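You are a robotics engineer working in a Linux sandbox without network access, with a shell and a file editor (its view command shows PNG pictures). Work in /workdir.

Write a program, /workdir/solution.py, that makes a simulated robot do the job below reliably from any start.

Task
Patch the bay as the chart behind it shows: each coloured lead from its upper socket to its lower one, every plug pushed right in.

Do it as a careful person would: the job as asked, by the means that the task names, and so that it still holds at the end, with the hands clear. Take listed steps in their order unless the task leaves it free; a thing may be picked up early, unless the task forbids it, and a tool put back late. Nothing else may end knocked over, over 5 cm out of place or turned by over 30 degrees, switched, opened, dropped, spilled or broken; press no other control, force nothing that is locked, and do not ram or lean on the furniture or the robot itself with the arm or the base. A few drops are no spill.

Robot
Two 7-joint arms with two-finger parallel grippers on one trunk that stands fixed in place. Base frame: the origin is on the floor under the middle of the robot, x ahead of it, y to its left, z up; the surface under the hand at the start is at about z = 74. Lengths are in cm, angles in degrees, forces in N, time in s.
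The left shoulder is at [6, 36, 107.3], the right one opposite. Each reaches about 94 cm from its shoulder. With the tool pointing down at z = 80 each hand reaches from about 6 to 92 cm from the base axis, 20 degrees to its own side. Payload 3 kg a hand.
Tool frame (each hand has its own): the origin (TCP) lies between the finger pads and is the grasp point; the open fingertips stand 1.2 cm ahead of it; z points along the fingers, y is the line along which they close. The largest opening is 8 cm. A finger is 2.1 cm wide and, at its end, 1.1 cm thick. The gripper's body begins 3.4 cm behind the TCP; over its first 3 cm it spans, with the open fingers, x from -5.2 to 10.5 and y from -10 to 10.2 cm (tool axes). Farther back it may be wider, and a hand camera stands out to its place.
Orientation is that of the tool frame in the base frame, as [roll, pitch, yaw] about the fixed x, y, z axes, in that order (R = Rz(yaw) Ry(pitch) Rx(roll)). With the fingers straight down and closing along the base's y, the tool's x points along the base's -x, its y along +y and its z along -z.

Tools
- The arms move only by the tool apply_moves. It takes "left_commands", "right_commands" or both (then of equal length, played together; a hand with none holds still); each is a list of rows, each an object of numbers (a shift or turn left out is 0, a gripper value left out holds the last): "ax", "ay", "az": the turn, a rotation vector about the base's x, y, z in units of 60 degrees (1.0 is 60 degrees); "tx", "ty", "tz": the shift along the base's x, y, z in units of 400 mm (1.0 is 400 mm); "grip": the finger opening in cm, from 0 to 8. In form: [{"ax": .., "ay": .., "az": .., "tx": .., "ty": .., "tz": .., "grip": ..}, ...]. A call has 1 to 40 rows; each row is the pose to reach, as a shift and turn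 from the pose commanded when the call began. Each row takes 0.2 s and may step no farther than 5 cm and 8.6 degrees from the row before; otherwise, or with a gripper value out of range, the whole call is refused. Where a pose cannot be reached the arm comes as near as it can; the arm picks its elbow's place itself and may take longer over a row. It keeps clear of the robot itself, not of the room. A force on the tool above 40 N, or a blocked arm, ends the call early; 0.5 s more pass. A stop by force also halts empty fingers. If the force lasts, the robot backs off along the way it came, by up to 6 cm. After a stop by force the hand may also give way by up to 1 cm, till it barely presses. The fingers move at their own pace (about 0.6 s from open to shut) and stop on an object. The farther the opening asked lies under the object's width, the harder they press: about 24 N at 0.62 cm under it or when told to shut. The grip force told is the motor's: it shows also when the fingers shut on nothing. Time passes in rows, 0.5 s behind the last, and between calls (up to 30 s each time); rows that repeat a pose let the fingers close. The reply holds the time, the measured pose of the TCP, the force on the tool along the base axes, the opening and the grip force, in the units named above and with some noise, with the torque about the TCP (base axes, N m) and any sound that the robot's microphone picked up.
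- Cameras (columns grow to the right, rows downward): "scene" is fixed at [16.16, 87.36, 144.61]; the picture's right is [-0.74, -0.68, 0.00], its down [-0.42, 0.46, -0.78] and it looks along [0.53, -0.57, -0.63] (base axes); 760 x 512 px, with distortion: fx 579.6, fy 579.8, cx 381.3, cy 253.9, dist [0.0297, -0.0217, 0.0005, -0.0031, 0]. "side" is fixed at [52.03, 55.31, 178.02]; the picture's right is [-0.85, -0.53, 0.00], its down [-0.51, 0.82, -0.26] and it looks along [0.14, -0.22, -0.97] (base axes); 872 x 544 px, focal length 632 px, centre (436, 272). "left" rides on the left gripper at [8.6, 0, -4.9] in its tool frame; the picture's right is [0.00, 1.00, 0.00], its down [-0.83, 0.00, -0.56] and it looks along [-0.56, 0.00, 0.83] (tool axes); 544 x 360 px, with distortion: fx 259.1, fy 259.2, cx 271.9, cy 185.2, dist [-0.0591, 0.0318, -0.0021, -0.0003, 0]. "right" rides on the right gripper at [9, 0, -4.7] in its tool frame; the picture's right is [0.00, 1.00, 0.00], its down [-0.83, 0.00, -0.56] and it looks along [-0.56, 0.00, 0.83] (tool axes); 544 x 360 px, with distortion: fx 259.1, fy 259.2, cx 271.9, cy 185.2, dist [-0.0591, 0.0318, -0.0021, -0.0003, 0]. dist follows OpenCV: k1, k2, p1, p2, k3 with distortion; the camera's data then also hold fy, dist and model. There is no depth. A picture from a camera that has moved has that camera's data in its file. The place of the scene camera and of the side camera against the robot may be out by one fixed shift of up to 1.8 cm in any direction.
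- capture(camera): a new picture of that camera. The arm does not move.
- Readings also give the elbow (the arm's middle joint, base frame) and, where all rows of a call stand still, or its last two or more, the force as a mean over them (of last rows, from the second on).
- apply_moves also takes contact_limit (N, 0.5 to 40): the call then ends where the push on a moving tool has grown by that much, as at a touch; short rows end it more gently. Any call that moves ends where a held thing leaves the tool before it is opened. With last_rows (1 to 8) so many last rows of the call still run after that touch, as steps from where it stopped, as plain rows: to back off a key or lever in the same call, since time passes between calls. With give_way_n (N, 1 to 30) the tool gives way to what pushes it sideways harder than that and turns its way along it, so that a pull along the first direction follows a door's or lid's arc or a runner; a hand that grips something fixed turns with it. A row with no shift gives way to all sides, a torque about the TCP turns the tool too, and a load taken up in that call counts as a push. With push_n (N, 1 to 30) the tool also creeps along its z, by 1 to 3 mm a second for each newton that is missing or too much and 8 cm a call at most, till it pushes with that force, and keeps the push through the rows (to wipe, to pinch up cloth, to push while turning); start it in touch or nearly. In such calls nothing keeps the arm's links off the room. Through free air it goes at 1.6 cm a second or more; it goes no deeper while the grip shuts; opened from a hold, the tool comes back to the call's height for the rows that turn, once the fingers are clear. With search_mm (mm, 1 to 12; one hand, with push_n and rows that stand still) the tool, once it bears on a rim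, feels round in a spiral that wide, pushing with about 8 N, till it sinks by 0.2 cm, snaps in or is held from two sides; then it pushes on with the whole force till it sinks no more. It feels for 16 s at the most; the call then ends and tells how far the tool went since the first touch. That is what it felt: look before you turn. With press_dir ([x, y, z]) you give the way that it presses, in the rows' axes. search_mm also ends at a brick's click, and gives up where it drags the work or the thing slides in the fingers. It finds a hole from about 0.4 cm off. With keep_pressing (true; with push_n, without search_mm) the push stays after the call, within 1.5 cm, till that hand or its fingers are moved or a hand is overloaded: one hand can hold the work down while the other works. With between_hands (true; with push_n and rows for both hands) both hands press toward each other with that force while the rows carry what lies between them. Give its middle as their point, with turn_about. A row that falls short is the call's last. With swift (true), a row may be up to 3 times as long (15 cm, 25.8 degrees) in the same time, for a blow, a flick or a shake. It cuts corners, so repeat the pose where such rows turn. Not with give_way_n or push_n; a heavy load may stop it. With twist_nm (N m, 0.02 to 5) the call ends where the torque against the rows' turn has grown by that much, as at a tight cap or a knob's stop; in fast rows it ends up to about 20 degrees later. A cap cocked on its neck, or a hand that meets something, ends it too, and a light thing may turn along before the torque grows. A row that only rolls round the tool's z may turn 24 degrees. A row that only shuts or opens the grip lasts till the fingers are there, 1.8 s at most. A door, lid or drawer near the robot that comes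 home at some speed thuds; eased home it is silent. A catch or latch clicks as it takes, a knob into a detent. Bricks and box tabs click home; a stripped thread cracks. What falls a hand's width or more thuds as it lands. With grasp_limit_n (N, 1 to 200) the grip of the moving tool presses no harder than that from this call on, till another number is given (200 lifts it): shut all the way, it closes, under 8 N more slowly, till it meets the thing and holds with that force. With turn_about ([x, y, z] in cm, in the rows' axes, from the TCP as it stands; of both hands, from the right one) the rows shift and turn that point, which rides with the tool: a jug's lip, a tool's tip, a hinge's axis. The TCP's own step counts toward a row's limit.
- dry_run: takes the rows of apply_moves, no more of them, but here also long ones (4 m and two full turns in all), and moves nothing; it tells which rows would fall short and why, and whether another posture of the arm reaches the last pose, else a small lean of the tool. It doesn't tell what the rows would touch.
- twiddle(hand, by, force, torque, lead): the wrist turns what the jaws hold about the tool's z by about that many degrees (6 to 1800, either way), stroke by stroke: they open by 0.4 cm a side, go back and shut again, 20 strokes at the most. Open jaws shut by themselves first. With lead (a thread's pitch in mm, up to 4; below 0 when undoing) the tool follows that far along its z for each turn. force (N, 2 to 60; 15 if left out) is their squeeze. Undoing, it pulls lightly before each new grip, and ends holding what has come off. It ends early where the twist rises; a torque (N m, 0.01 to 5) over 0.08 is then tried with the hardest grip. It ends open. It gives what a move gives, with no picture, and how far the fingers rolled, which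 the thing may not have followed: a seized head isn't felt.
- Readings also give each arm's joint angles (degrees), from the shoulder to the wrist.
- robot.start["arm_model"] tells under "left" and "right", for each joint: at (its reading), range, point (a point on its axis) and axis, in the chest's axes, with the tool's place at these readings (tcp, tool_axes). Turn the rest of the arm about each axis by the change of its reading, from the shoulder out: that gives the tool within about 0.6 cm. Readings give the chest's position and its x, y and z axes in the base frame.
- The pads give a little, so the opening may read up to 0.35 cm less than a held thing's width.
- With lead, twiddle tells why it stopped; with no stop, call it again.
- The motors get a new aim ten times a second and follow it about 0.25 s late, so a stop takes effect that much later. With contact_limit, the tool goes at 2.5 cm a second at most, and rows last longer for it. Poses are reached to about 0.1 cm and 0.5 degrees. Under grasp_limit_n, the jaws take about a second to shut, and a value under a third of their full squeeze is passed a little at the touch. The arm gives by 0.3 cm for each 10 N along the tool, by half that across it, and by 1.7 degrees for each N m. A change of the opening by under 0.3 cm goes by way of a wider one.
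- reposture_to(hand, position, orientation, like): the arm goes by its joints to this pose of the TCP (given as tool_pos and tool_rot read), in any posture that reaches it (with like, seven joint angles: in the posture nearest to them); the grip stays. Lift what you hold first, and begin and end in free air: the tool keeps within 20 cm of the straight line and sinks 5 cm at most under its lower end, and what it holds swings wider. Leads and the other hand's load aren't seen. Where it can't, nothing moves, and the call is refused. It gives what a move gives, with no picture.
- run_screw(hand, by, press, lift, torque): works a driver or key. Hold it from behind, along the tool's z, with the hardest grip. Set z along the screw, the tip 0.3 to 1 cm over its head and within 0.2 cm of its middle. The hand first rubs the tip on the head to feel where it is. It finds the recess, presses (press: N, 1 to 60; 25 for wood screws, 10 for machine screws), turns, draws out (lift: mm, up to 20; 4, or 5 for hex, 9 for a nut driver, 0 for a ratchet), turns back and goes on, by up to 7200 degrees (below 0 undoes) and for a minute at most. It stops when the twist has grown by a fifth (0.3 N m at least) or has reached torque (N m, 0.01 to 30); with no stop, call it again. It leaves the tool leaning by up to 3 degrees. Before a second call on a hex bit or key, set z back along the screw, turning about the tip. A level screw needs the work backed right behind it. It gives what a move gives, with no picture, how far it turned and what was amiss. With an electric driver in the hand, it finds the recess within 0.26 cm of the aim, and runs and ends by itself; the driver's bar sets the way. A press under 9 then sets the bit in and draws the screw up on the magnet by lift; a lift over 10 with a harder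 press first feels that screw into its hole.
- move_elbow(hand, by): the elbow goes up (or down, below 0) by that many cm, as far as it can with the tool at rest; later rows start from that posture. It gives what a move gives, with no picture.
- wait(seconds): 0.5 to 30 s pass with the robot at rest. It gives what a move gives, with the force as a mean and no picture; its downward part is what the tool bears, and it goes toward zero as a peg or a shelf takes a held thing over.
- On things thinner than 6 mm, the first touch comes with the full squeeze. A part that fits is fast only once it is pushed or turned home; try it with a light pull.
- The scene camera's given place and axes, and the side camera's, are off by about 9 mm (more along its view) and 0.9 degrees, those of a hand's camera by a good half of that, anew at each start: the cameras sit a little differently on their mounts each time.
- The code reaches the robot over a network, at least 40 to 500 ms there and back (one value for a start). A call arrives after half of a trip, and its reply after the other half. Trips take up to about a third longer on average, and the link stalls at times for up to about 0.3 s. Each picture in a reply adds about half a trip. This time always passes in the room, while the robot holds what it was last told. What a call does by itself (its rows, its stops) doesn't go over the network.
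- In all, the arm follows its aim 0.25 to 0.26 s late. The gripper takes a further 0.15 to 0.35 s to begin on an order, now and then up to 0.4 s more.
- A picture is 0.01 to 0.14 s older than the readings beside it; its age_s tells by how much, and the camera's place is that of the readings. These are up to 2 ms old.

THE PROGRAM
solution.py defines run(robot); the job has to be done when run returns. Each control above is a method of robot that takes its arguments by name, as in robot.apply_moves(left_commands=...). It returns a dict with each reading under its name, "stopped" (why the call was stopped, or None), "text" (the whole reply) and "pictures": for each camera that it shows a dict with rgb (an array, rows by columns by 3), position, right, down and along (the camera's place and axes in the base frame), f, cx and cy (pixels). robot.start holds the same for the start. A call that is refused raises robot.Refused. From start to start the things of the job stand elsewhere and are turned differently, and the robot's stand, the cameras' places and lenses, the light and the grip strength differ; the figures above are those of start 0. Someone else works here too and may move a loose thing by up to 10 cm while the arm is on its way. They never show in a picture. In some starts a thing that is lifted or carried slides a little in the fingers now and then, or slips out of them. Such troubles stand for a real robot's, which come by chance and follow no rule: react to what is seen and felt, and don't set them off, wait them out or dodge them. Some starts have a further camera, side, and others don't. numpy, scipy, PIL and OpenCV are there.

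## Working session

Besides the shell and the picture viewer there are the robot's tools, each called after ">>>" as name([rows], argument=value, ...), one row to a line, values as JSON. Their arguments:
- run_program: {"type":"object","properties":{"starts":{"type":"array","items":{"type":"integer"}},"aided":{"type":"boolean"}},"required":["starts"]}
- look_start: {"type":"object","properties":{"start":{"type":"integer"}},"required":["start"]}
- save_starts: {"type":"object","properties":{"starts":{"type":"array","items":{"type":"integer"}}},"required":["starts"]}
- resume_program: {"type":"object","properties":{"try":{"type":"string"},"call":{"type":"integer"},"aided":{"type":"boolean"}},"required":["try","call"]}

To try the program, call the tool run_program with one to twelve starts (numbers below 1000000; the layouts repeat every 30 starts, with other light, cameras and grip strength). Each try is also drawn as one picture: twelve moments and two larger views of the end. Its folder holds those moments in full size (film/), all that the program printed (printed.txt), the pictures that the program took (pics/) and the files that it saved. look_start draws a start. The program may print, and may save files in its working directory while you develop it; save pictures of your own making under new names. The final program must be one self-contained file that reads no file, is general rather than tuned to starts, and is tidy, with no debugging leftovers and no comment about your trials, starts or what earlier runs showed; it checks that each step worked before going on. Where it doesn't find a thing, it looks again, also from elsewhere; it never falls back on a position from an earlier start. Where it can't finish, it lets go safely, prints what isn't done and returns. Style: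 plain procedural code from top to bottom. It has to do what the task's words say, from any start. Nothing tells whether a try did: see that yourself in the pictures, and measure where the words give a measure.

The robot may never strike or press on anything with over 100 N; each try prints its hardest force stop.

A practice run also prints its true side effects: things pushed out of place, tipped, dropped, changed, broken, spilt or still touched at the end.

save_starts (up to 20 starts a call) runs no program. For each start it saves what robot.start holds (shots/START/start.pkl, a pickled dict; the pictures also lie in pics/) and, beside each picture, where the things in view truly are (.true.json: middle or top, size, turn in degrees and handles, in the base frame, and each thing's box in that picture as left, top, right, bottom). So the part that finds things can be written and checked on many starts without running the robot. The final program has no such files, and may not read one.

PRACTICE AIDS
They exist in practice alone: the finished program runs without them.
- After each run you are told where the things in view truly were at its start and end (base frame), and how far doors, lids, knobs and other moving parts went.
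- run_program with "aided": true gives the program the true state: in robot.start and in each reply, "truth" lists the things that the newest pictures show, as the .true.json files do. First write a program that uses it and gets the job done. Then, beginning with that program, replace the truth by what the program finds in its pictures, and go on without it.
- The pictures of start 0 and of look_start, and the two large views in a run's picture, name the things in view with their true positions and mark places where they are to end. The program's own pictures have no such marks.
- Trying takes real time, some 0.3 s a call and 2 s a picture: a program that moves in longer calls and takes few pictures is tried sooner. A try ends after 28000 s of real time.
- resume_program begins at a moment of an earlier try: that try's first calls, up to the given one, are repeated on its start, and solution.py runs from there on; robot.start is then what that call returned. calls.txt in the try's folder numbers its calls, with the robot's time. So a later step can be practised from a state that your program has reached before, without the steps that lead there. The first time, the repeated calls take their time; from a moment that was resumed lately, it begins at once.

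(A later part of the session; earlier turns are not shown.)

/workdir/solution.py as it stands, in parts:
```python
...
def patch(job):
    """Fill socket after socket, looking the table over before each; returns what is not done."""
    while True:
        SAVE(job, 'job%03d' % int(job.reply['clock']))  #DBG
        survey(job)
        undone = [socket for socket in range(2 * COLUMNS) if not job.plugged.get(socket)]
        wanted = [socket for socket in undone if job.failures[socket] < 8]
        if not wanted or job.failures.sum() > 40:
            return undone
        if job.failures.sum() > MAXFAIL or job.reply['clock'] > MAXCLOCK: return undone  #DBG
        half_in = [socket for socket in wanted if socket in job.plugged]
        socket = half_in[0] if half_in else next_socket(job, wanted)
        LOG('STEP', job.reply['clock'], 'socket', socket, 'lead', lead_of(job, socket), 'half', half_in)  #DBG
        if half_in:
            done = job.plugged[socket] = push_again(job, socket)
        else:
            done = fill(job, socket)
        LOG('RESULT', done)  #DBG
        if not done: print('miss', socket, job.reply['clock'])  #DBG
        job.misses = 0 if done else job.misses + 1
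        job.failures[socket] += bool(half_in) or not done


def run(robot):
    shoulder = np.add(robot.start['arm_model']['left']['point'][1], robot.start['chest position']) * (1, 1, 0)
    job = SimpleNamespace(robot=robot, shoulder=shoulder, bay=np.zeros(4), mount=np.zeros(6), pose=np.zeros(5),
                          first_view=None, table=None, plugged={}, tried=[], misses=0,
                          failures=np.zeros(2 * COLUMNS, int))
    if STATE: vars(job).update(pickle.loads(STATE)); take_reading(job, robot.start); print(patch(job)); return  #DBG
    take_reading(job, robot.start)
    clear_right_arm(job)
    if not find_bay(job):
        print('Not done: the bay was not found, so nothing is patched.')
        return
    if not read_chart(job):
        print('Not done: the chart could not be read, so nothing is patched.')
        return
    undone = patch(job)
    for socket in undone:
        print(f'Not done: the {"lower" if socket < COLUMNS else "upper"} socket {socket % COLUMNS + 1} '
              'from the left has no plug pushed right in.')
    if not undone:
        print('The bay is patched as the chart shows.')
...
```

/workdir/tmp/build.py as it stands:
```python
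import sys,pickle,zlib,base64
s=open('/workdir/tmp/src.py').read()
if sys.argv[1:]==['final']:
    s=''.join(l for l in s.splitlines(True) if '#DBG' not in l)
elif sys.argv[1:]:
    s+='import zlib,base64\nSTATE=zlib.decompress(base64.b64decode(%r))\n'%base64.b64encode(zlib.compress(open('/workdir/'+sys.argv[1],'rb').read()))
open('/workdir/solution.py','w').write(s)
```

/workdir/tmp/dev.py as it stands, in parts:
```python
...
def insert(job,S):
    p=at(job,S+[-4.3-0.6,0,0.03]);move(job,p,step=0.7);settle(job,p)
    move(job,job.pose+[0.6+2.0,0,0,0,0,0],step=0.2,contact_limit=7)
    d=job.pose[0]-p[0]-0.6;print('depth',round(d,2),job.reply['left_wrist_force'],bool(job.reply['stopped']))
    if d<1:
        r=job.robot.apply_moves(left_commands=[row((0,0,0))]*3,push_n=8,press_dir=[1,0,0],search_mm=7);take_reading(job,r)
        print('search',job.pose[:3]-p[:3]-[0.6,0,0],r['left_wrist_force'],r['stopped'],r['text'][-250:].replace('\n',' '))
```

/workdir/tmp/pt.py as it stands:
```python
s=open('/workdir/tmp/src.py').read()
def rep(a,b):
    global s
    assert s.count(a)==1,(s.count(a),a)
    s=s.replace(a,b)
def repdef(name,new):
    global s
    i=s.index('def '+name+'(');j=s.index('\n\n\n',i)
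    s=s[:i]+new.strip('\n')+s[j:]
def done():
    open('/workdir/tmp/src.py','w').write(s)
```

```bash
cd /workdir; python3 - <<'E'
import sys;sys.path.insert(0,'tmp')
from pt import *
rep("    for socket in undone:\n        print(f'Not done","    if undone: print('undone', undone); return  #DBG\n    for socket in undone:\n        print(f'Not done")
rep("        if not done: print('miss', socket, job.reply['clock'])  #DBG\n","")
done()
E
python3 tmp/build.py; tail -3 solution.py
```

```text
    if not undone:
        print('The bay is patched as the chart shows.')
STATE = None; SWING = 0; MAXFAIL = 7; MAXCLOCK = 1800  #DBG
```

>>> run_program(starts=[19,26,21,15,6,20,3,1,2,4,5,7], aided=true)

```text
start 19: the program ran to its end; ended at 1560 s after 602 calls; force stops 0; side effects: none; picture: runs/019_start19/film.png
truly, at the start (base frame, cm): red patch lead middle [73.9, 61.7, 74.3]; red plug middle [83.4, 63.6, 74.7], turned -112.0 degrees; red plug middle [81.9, 59.6, 74.7], turned -112.0 degrees; orange patch lead middle [69.3, 14.4, 74.3]; orange plug middle [79.0, 14.0, 74.7], turned -105.0 degrees; orange plug middle [77.9, 9.9, 74.7], turned -105.0 degrees; yellow patch lead middle [67.1, 39.7, 74.3]; yellow plug middle [76.5, 41.8, 74.7], turned -90.0 degrees; yellow plug middle [76.5, 37.5, 74.7], turned -90.0 degrees; green patch lead middle [65.8, 24.5, 74.3]; green plug middle [75.5, 25.5, 74.7], turned -97.0 degrees; green plug middle [74.9, 21.2, 74.7], turned -97.0 degrees; blue patch lead middle [64.7, 64.0, 74.3]; blue plug middle [73.6, 67.8, 74.7], turned -79.0 degrees; blue plug middle [74.4, 63.6, 74.7], turned -79.0 degrees; purple patch lead middle [66.5, 8.7, 74.3]
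truly, at the end (base frame, cm): red patch lead middle [74.5, 43.6, 78.7]; red plug middle [82.9, 50.0, 81.0], turned -90.0 degrees; red plug middle [82.9, 41.6, 76.8], turned -90.0 degrees; orange patch lead middle [74.6, 46.2, 76.4]; orange plug middle [82.9, 50.0, 76.8], turned -90.0 degrees; orange plug middle [82.9, 45.8, 81.0], turned -90.0 degrees; yellow patch lead middle [74.5, 39.4, 77.5]; yellow plug middle [82.9, 37.4, 76.8], turned -90.0 degrees; yellow plug middle [82.9, 41.6, 81.0], turned -90.0 degrees; green patch lead middle [74.2, 41.9, 78.1]; green plug middle [82.9, 37.4, 81.0], turned -90.0 degrees; green plug middle [82.9, 45.8, 76.8], turned -90.0 degrees; blue patch lead middle [74.4, 32.1, 77.4]; blue plug middle [82.9, 29.0, 76.8], turned -90.0 degrees; blue plug middle [82.9, 33.2, 81.0], turned -89.0 degrees; purple patch lead middle [74.1, 27.4, 77.4]
The bay is patched as the chart shows.

start 26: the program ran to its end; ended at 1559 s after 666 calls; force stops 0; side effects: none; picture: runs/019_start26/film.png
truly, at the start (base frame, cm): red patch lead middle [67.1, 56.8, 74.3]; red plug middle [76.5, 59.0, 74.7], turned -90.0 degrees; red plug middle [76.5, 54.7, 74.7], turned -90.0 degrees; orange patch lead middle [67.0, 13.9, 74.3]; orange plug middle [76.5, 16.0, 74.7], turned -90.0 degrees; orange plug middle [76.5, 11.7, 74.7], turned -90.0 degrees; yellow patch lead middle [67.1, 39.7, 74.3]; yellow plug middle [76.5, 41.8, 74.7], turned -90.0 degrees; yellow plug middle [76.5, 37.5, 74.7], turned -90.0 degrees; green patch lead middle [67.1, 22.4, 74.3]; green plug middle [76.5, 24.6, 74.7], turned -90.0 degrees; green plug middle [76.5, 20.3, 74.7], turned -90.0 degrees; blue patch lead middle [60.7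, 71.7, 74.3]; blue plug middle [70.0, 69.0, 74.7], turned -119.0 degrees; blue plug middle [67.9, 65.3, 74.7], turned -119.0 degrees; purple patch lead middle [62.1, 0.8, 74.3]
truly, at the end (base frame, cm): red patch lead middle [73.9, 45.9, 77.2]; red plug middle [82.8, 50.0, 81.0], turned -90.0 degrees; red plug middle [82.8, 41.6, 76.8], turned -90.0 degrees; orange patch lead middle [73.9, 47.4, 76.8]; orange plug middle [82.8, 50.0, 76.8], turned -90.0 degrees; orange plug middle [82.8, 45.8, 81.0], turned -90.0 degrees; yellow patch lead middle [73.9, 40.1, 76.8]; yellow plug middle [82.8, 41.6, 81.0], turned -90.0 degrees; yellow plug middle [82.8, 37.4, 76.8], turned -90.0 degrees; green patch lead middle [73.9, 41.5, 77.1]; green plug middle [82.8, 45.8, 76.8], turned -90.0 degrees; green plug middle [82.8, 37.4, 81.0], turned -90.0 degrees; blue patch lead middle [74.4, 29.8, 77.2]; blue plug middle [82.8, 29.1, 76.8], turned -90.0 degrees; blue plug middle [82.8, 33.2, 81.0], turned -90.0 degrees; purple patch lead middle [74.0, 26.8, 77.3]
The bay is patched as the chart shows.

start 21: the program ran to its end; ended at 1866 s after 656 calls; force stops 0; side effects: none; picture: runs/019_start21/film.png
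truly, at the start (base frame, cm): red patch lead middle [67.0, 56.9, 74.3]; red plug middle [76.5, 59.0, 74.7], turned -90.0 degrees; red plug middle [76.5, 54.7, 74.7], turned -90.0 degrees; orange patch lead middle [73.1, 19.7, 74.8]; orange plug middle [80.3, 14.6, 74.8], turned 65.0 degrees; orange plug middle [78.9, 12.3, 74.7], turned 29.0 degrees; yellow patch lead middle [67.0, 39.7, 74.3]; yellow plug middle [76.5, 41.8, 74.7], turned -90.0 degrees; yellow plug middle [76.5, 37.5, 74.7], turned -90.0 degrees; green patch lead middle [67.2, 21.3, 74.4]; green plug middle [76.5, 24.4, 74.7], turned -83.0 degrees; green plug middle [76.5, 21.2, 74.7], turned -78.0 degrees; blue patch lead middle [70.2, 63.4, 74.3]; blue plug middle [78.0, 69.2, 74.7], turned -66.0 degrees; blue plug middle [79.7, 65.3, 74.7], turned -66.0 degrees; purple patch lead middle [64.0, 7.2, 74.3]
truly, at the end (base frame, cm): red patch lead middle [70.0, 44.6, 74.8]; red plug middle [65.2, 57.4, 74.7], turned 15.0 degrees; red plug middle [82.8, 41.6, 76.8], turned -90.0 degrees; orange patch lead middle [74.0, 46.9, 77.3]; orange plug middle [82.8, 45.8, 81.0], turned 90.0 degrees; orange plug middle [82.8, 50.0, 76.8], turned 90.0 degrees; yellow patch lead middle [73.8, 40.0, 77.0]; yellow plug middle [82.8, 41.6, 81.0], turned -90.0 degrees; yellow plug middle [82.8, 37.4, 76.8], turned -90.0 degrees; green patch lead middle [73.9, 41.2, 77.2]; green plug middle [82.8, 45.8, 76.8], turned -90.0 degrees; green plug middle [82.8, 37.4, 81.0], turned -90.0 degrees; blue patch lead middle [73.6, 31.6, 78.3]; blue plug middle [82.8, 33.2, 81.0], turned -90.0 degrees; blue plug middle [82.8, 29.0, 76.8], turned -90.0 degrees; purple patch lead middle [74.0, 27.2, 76.7]
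undone [8]

start 15: the program ran to its end; ended at 1512 s after 637 calls; force stops 0; side effects: none; picture: runs/019_start15/film.png
truly, at the start (base frame, cm): red patch lead middle [67.0, 56.9, 74.3]; red plug middle [76.5, 59.0, 74.7], turned -90.0 degrees; red plug middle [76.5, 54.7, 74.7], turned -90.0 degrees; orange patch lead middle [67.9, 12.3, 74.3]; orange plug middle [76.6, 16.4, 74.7], turned -78.0 degrees; orange plug middle [77.5, 12.2, 74.7], turned -78.0 degrees; yellow patch lead middle [67.0, 39.7, 74.3]; yellow plug middle [76.5, 41.8, 74.7], turned -90.0 degrees; yellow plug middle [76.5, 37.5, 74.7], turned -90.0 degrees; green patch lead middle [67.0, 22.4, 74.3]; green plug middle [76.5, 24.6, 74.7], turned -90.0 degrees; green plug middle [76.5, 20.3, 74.7], turned -90.0 degrees; blue patch lead middle [72.4, 73.5, 74.3]; blue plug middle [81.8, 71.3, 74.7], turned -116.0 degrees; blue plug middle [79.9, 67.5, 74.7], turned -116.0 degrees; purple patch lead middle [62.7, 10.8, 74.5]
truly, at the end (base frame, cm): red patch lead middle [73.7, 46.2, 77.5]; red plug middle [82.8, 50.1, 81.0], turned -90.0 degrees; red plug middle [82.8, 41.7, 76.8], turned -90.0 degrees; orange patch lead middle [74.2, 47.6, 77.2]; orange plug middle [82.8, 45.9, 81.0], turned -90.0 degrees; orange plug middle [82.8, 50.1, 76.8], turned -90.0 degrees; yellow patch lead middle [77.1, 41.7, 79.5]; yellow plug middle [82.8, 41.7, 81.0], turned -90.0 degrees; yellow plug middle [82.8, 37.5, 76.8], turned -90.0 degrees; green patch lead middle [74.0, 41.1, 76.9]; green plug middle [82.8, 45.9, 76.8], turned -90.0 degrees; green plug middle [82.8, 37.5, 81.0], turned -90.0 degrees; blue patch lead middle [74.0, 31.8, 76.8]; blue plug middle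 [82.8, 33.3, 81.0], turned -90.0 degrees; blue plug middle [82.8, 29.1, 76.8], turned -90.0 degrees; purple patch lead middle [74.1, 27.5, 77.3]
undone [7, 14, 15]

start 6: the program ran to its end; ended at 1270 s after 525 calls; force stops 1, the hardest at 40 N; side effects: none; picture: runs/019_start6/film.png
truly, at the start (base frame, cm): red patch lead middle [67.0, 56.9, 74.3]; red plug middle [76.5, 59.0, 74.7], turned -90.0 degrees; red plug middle [76.5, 54.7, 74.7], turned -90.0 degrees; orange patch lead middle [67.0, 13.9, 74.3]; orange plug middle [76.5, 16.0, 74.7], turned -90.0 degrees; orange plug middle [76.5, 11.7, 74.7], turned -90.0 degrees; yellow patch lead middle [67.0, 39.7, 74.3]; yellow plug middle [76.5, 41.8, 74.7], turned -90.0 degrees; yellow plug middle [76.5, 37.5, 74.7], turned -90.0 degrees; green patch lead middle [67.0, 22.4, 74.3]; green plug middle [76.5, 24.6, 74.7], turned -90.0 degrees; green plug middle [76.5, 20.3, 74.7], turned -90.0 degrees; blue patch lead middle [75.3, 67.9, 74.3]; blue plug middle [84.9, 69.5, 74.7], turned -93.0 degrees; blue plug middle [84.6, 65.2, 74.7], turned -93.0 degrees; purple patch lead middle [72.0, 4.2, 74.3]
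truly, at the end (base frame, cm): red patch lead middle [74.1, 46.1, 76.8]; red plug middle [82.8, 50.0, 81.0], turned -89.0 degrees; red plug middle [82.9, 41.6, 76.8], turned -89.0 degrees; orange patch lead middle [74.4, 47.1, 76.8]; orange plug middle [82.9, 45.8, 81.0], turned -89.0 degrees; orange plug middle [82.8, 50.0, 76.8], turned -89.0 degrees; yellow patch lead middle [74.3, 39.9, 76.5]; yellow plug middle [82.9, 41.6, 81.0], turned -90.0 degrees; yellow plug middle [83.0, 37.4, 76.8], turned -89.0 degrees; green patch lead middle [74.2, 41.1, 76.7]; green plug middle [82.9, 45.8, 76.8], turned -89.0 degrees; green plug middle [83.0, 37.4, 81.0], turned -89.0 degrees; blue patch lead middle [66.1, 64.1, 74.8]; blue plug middle [75.3, 64.7, 74.7], turned 94.0 degrees; blue plug middle [75.4, 62.5, 74.7], turned 74.0 degrees; purple patch lead middle [70.0, 21.7, 75.0]
undone [5, 12, 13, 14, 15]

start 20: the program ran to its end; ended at 1308 s after 530 calls; force stops 0; side effects: none; picture: runs/019_start20/film.png
truly, at the start (base frame, cm): red patch lead middle [67.1, 56.8, 74.3]; red plug middle [76.5, 59.0, 74.7], turned -90.0 degrees; red plug middle [76.5, 54.7, 74.7], turned -90.0 degrees; orange patch lead middle [68.9, 13.7, 74.3]; orange plug middle [78.4, 15.5, 74.7], turned -92.0 degrees; orange plug middle [78.3, 11.2, 74.7], turned -92.0 degrees; yellow patch lead middle [67.1, 39.7, 74.3]; yellow plug middle [76.5, 41.8, 74.7], turned -90.0 degrees; yellow plug middle [76.5, 37.5, 74.7], turned -90.0 degrees; green patch lead middle [67.1, 22.4, 74.3]; green plug middle [76.5, 24.6, 74.7], turned -90.0 degrees; green plug middle [76.5, 20.3, 74.7], turned -90.0 degrees; blue patch lead middle [69.8, 70.8, 74.3];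 blue plug middle [79.0, 73.6, 74.7], turned -86.0 degrees; blue plug middle [79.3, 69.3, 74.7], turned -86.0 degrees; purple patch lead middle [76.1, 8.8, 74.3]
truly, at the end (base frame, cm): red patch lead middle [73.8, 46.0, 77.7]; red plug middle [82.9, 50.0, 81.0], turned -90.0 degrees; red plug middle [82.9, 41.7, 76.8], turned -90.0 degrees; orange patch lead middle [74.3, 47.3, 76.9]; orange plug middle [82.9, 45.9, 81.0], turned -90.0 degrees; orange plug middle [82.9, 50.0, 76.8], turned -90.0 degrees; yellow patch lead middle [74.1, 39.1, 77.2]; yellow plug middle [82.9, 41.7, 81.0], turned -90.0 degrees; yellow plug middle [82.8, 37.4, 76.8], turned -90.0 degrees; green patch lead middle [73.8, 40.9, 77.6]; green plug middle [82.9, 45.8, 76.8], turned -90.0 degrees; green plug middle [82.8, 37.4, 81.0], turned -90.0 degrees; blue patch lead middle [71.6, 25.0, 76.5]; blue plug middle [62.8, 32.7, 74.7], turned 39.0 degrees; blue plug middle [82.8, 29.0, 76.8], turned -89.0 degrees; purple patch lead middle [75.8, 10.6, 74.6]
undone [6, 7, 12, 13, 14, 15]

start 3: the program ran to its end; ended at 1353 s after 568 calls; force stops 0; side effects: none; picture: runs/019_start3/film.png
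truly, at the start (base frame, cm): red patch lead middle [67.0, 56.9, 74.3]; red plug middle [76.5, 59.0, 74.7], turned -90.0 degrees; red plug middle [76.5, 54.7, 74.7], turned -90.0 degrees; orange patch lead middle [67.0, 13.9, 74.3]; orange plug middle [76.5, 16.0, 74.7], turned -90.0 degrees; orange plug middle [76.5, 11.7, 74.7], turned -90.0 degrees; yellow patch lead middle [66.3, 40.6, 74.3]; yellow plug middle [75.9, 41.7, 74.7], turned -96.0 degrees; yellow plug middle [75.5, 37.4, 74.7], turned -96.0 degrees; green patch lead middle [67.0, 22.4, 74.3]; green plug middle [76.5, 24.6, 74.7], turned -90.0 degrees; green plug middle [76.5, 20.3, 74.7], turned -90.0 degrees; blue patch lead middle [68.6, 62.9, 74.3]; blue plug middle [77.0, 67.7, 74.7], turned -73.0 degrees; blue plug middle [78.2, 63.6, 74.7], turned -73.0 degrees; purple patch lead middle [66.1, 5.2, 74.3]
truly, at the end (base frame, cm): red patch lead middle [73.8, 46.2, 77.2]; red plug middle [82.8, 50.0, 81.0], turned -90.0 degrees; red plug middle [82.8, 41.7, 76.8], turned -90.0 degrees; orange patch lead middle [74.0, 47.2, 76.6]; orange plug middle [82.8, 50.1, 76.8], turned -90.0 degrees; orange plug middle [82.8, 45.8, 81.0], turned -90.0 degrees; yellow patch lead middle [74.1, 40.1, 76.5]; yellow plug middle [82.8, 41.7, 81.0], turned -90.0 degrees; yellow plug middle [82.8, 37.4, 76.8], turned -90.0 degrees; green patch lead middle [74.0, 41.2, 76.9]; green plug middle [82.8, 45.8, 76.8], turned -90.0 degrees; green plug middle [82.8, 37.5, 81.0], turned -90.0 degrees; blue patch lead middle [74.0, 31.6, 77.6]; blue plug middle [82.8, 29.1, 76.8], turned -90.0 degrees; blue plug middle [82.8, 33.2, 81.0], turned -90.0 degrees; purple patch lead middle [74.0, 27.5, 77.4]
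The bay is patched as the chart shows.

start 1: the program ran to its end; ended at 1523 s after 591 calls; force stops 0; side effects: none; picture: runs/019_start1/film.png
truly, at the start (base frame, cm): red patch lead middle [67.0, 56.9, 74.3]; red plug middle [76.5, 59.0, 74.7], turned -90.0 degrees; red plug middle [76.5, 54.7, 74.7], turned -90.0 degrees; orange patch lead middle [72.8, 6.4, 74.3]; orange plug middle [81.6, 10.5, 74.7], turned -78.0 degrees; orange plug middle [82.5, 6.3, 74.7], turned -78.0 degrees; yellow patch lead middle [67.0, 39.7, 74.3]; yellow plug middle [76.5, 41.8, 74.7], turned -90.0 degrees; yellow plug middle [76.5, 37.5, 74.7], turned -90.0 degrees; green patch lead middle [67.0, 22.4, 74.3]; green plug middle [76.5, 24.6, 74.7], turned -90.0 degrees; green plug middle [76.5, 20.3, 74.7], turned -90.0 degrees; blue patch lead middle [73.0, 68.3, 74.3]; blue plug middle [82.1, 65.1, 74.7], turned -122.0 degrees; blue plug middle [79.8, 61.5, 74.7], turned -122.0 degrees; purple patch lead middle [65.1, -0.2, 74.3]
truly, at the end (base frame, cm): red patch lead middle [73.7, 45.9, 78.5]; red plug middle [82.8, 50.1, 81.0], turned -90.0 degrees; red plug middle [82.8, 41.7, 76.8], turned -90.0 degrees; orange patch lead middle [74.1, 46.2, 77.1]; orange plug middle [82.8, 50.1, 76.8], turned -90.0 degrees; orange plug middle [82.8, 45.9, 81.0], turned -90.0 degrees; yellow patch lead middle [74.0, 39.9, 76.7]; yellow plug middle [82.8, 41.7, 81.0], turned -90.0 degrees; yellow plug middle [82.8, 37.5, 76.8], turned -90.0 degrees; green patch lead middle [74.6, 41.9, 77.0]; green plug middle [82.8, 37.5, 81.0], turned -90.0 degrees; green plug middle [82.8, 45.8, 76.8], turned -90.0 degrees; blue patch lead middle [73.8, 31.7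, 77.1]; blue plug middle [82.8, 33.2, 81.0], turned -90.0 degrees; blue plug middle [82.8, 29.1, 76.8], turned -90.0 degrees; purple patch lead middle [73.8, 26.1, 78.3]
The bay is patched as the chart shows.

start 2: the program ran to its end; ended at 1490 s after 655 calls; force stops 0; side effects: none; picture: runs/019_start2/film.png
truly, at the start (base frame, cm): red patch lead middle [70.9, 58.5, 74.3]; red plug middle [80.0, 62.0, 74.7], turned -82.0 degrees; red plug middle [80.6, 57.7, 74.7], turned -82.0 degrees; orange patch lead middle [70.9, 13.1, 74.3]; orange plug middle [80.6, 13.2, 74.7], turned -102.0 degrees; orange plug middle [79.7, 9.0, 74.7], turned -102.0 degrees; yellow patch lead middle [67.0, 39.7, 74.3]; yellow plug middle [76.5, 41.8, 74.7], turned -90.0 degrees; yellow plug middle [76.5, 37.5, 74.7], turned -90.0 degrees; green patch lead middle [66.8, 24.8, 74.3]; green plug middle [76.3, 22.8, 74.7], turned -115.0 degrees; green plug middle [74.5, 18.9, 74.7], turned -115.0 degrees; blue patch lead middle [75.2, 67.0, 74.3]; blue plug middle [84.6, 69.2, 74.7], turned -90.0 degrees; blue plug middle [84.6, 64.9, 74.7], turned -90.0 degrees; purple patch lead middle [62.3, 4.6, 74.3]
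truly, at the end (base frame, cm): red patch lead middle [73.9, 46.2, 77.1]; red plug middle [82.8, 50.1, 81.0], turned -90.0 degrees; red plug middle [82.8, 41.7, 76.8], turned -90.0 degrees; orange patch lead middle [74.3, 47.5, 76.9]; orange plug middle [82.8, 45.9, 81.0], turned -90.0 degrees; orange plug middle [82.8, 50.0, 76.8], turned -90.0 degrees; yellow patch lead middle [73.9, 40.0, 76.8]; yellow plug middle [82.8, 41.7, 81.0], turned -90.0 degrees; yellow plug middle [82.8, 37.5, 76.8], turned -90.0 degrees; green patch lead middle [73.9, 41.5, 77.1]; green plug middle [82.8, 45.9, 76.8], turned -90.0 degrees; green plug middle [82.8, 37.5, 81.0], turned -90.0 degrees; blue patch lead middle [73.8, 30.9, 78.3]; blue plug middle [82.8, 33.3, 81.0], turned -90.0 degrees; blue plug middle [82.8, 29.1, 76.8], turned -90.0 degrees; purple patch lead middle [74.0, 27.4, 77.4]
The bay is patched as the chart shows.

start 4: the program ran to its end; ended at 1571 s after 647 calls; force stops 0; side effects: none; picture: runs/019_start4/film.png
truly, at the start (base frame, cm): red patch lead middle [66.6, 55.4, 74.3]; red plug middle [75.6, 59.0, 74.7], turned -81.0 degrees; red plug middle [76.3, 54.8, 74.7], turned -81.0 degrees; orange patch lead middle [67.0, 13.9, 74.3]; orange plug middle [76.5, 16.0, 74.7], turned -90.0 degrees; orange plug middle [76.5, 11.7, 74.7], turned -90.0 degrees; yellow patch lead middle [67.1, 39.7, 74.3]; yellow plug middle [76.5, 41.8, 74.7], turned -90.0 degrees; yellow plug middle [76.5, 37.5, 74.7], turned -90.0 degrees; green patch lead middle [67.1, 22.4, 74.3]; green plug middle [76.5, 24.6, 74.7], turned -90.0 degrees; green plug middle [76.5, 20.3, 74.7], turned -90.0 degrees; blue patch lead middle [70.0, 67.7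, 74.3]; blue plug middle [79.6, 68.5, 74.7], turned -98.0 degrees; blue plug middle [79.0, 64.2, 74.7], turned -98.0 degrees; purple patch lead middle [74.6, 7.8, 74.3]
truly, at the end (base frame, cm): red patch lead middle [74.7, 45.5, 77.4]; red plug middle [82.9, 41.7, 76.8], turned -90.0 degrees; red plug middle [82.9, 50.0, 81.0], turned -90.0 degrees; orange patch lead middle [73.9, 47.2, 77.2]; orange plug middle [82.9, 50.1, 76.8], turned -90.0 degrees; orange plug middle [82.9, 45.8, 81.0], turned -90.0 degrees; yellow patch lead middle [74.0, 40.3, 76.9]; yellow plug middle [82.9, 41.7, 81.0], turned -90.0 degrees; yellow plug middle [82.9, 37.4, 76.8], turned -90.0 degrees; green patch lead middle [74.6, 42.7, 77.4]; green plug middle [82.9, 37.5, 81.0], turned -90.0 degrees; green plug middle [82.9, 45.8, 76.8], turned -90.0 degrees; blue patch lead middle [73.8, 31.6, 77.1]; blue plug middle [82.8, 33.3, 81.0], turned -90.0 degrees; blue plug middle [82.8, 29.0, 76.8], turned -90.0 degrees; purple patch lead middle [73.8, 27.6, 77.2]
The bay is patched as the chart shows.

start 5: the program ran to its end; ended at 1334 s after 580 calls; force stops 0; side effects: none; picture: runs/019_start5/film.png
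truly, at the start (base frame, cm): red patch lead middle [68.4, 57.0, 74.3]; red plug middle [77.7, 59.5, 74.7], turned -88.0 degrees; red plug middle [77.9, 55.2, 74.7], turned -88.0 degrees; orange patch lead middle [67.0, 13.9, 74.3]; orange plug middle [76.5, 16.0, 74.7], turned -90.0 degrees; orange plug middle [76.5, 11.7, 74.7], turned -90.0 degrees; yellow patch lead middle [67.0, 39.7, 74.3]; yellow plug middle [76.5, 41.8, 74.7], turned -90.0 degrees; yellow plug middle [76.5, 37.5, 74.7], turned -90.0 degrees; green patch lead middle [67.0, 22.4, 74.3]; green plug middle [76.5, 24.6, 74.7], turned -90.0 degrees; green plug middle [76.5, 20.3, 74.7], turned -90.0 degrees; blue patch lead middle [73.7, 61.8, 74.3]; blue plug middle [81.6, 65.7, 74.7], turned -61.0 degrees; blue plug middle [83.6, 61.9, 74.7], turned -62.0 degrees; purple patch lead middle [69.4, 2.1, 74.3]
truly, at the end (base frame, cm): red patch lead middle [74.2, 45.8, 77.3]; red plug middle [83.1, 49.9, 81.0], turned -89.0 degrees; red plug middle [83.3, 41.5, 76.8], turned -89.0 degrees; orange patch lead middle [74.5, 47.2, 77.0]; orange plug middle [83.2, 45.7, 81.0], turned -89.0 degrees; orange plug middle [83.1, 49.9, 76.8], turned -88.0 degrees; yellow patch lead middle [74.4, 39.6, 76.8]; yellow plug middle [83.3, 41.5, 81.0], turned -89.0 degrees; yellow plug middle [83.4, 37.3, 76.8], turned -88.0 degrees; green patch lead middle [74.3, 41.0, 77.2]; green plug middle [83.1, 45.7, 76.8], turned -89.0 degrees; green plug middle [83.4, 37.3, 81.0], turned -89.0 degrees; blue patch lead middle [75.3, 32.7, 77.0]; blue plug middle [83.6, 28.9, 76.8], turned -89.0 degrees; blue plug middle [83.5, 33.1, 81.0], turned -88.0 degrees; purple patch lead middle [74.6, 27.2, 77.3]
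The bay is patched as the chart shows.

start 7: the program ran to its end; ended at 1505 s after 616 calls; force stops 0; side effects: none; picture: runs/019_start7/film.png
truly, at the start (base frame, cm): red patch lead middle [67.1, 56.8, 74.3]; red plug middle [76.5, 59.0, 74.7], turned -90.0 degrees; red plug middle [76.5, 54.7, 74.7], turned -90.0 degrees; orange patch lead middle [75.0, 11.7, 74.3]; orange plug middle [84.4, 9.2, 74.7], turned -118.0 degrees; orange plug middle [82.3, 5.4, 74.7], turned -118.0 degrees; yellow patch lead middle [67.1, 39.7, 74.3]; yellow plug middle [76.5, 41.8, 74.7], turned -90.0 degrees; yellow plug middle [76.5, 37.5, 74.7], turned -90.0 degrees; green patch lead middle [67.2, 20.3, 74.3]; green plug middle [76.4, 23.5, 74.7], turned -84.0 degrees; green plug middle [76.8, 19.2, 74.7], turned -84.0 degrees; blue patch lead middle [68.7, 67.5, 74.3]; blue plug middle [77.8, 70.7, 74.7], turned -83.0 degrees; blue plug middle [78.3, 66.5, 74.7], turned -83.0 degrees; purple patch lead middle [63.6, 0.1, 74.3]
truly, at the end (base frame, cm): red patch lead middle [73.8, 46.1, 77.5]; red plug middle [82.8, 50.0, 81.0], turned -90.0 degrees; red plug middle [82.8, 41.6, 76.8], turned -90.0 degrees; orange patch lead middle [74.1, 47.4, 77.2]; orange plug middle [82.8, 45.8, 81.0], turned -90.0 degrees; orange plug middle [82.8, 50.0, 76.8], turned -90.0 degrees; yellow patch lead middle [73.9, 40.0, 76.8]; yellow plug middle [82.8, 41.6, 81.0], turned -90.0 degrees; yellow plug middle [82.8, 37.4, 76.8], turned -90.0 degrees; green patch lead middle [73.8, 41.4, 77.2]; green plug middle [82.8, 45.8, 76.8], turned -90.0 degrees; green plug middle [82.8, 37.4, 81.0], turned -90.0 degrees; blue patch lead middle [74.0, 29.6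, 77.3]; blue plug middle [82.8, 33.2, 81.0], turned -90.0 degrees; blue plug middle [82.8, 29.0, 76.8], turned -90.0 degrees; purple patch lead middle [74.3, 26.7, 77.5]
The bay is patched as the chart shows.
```

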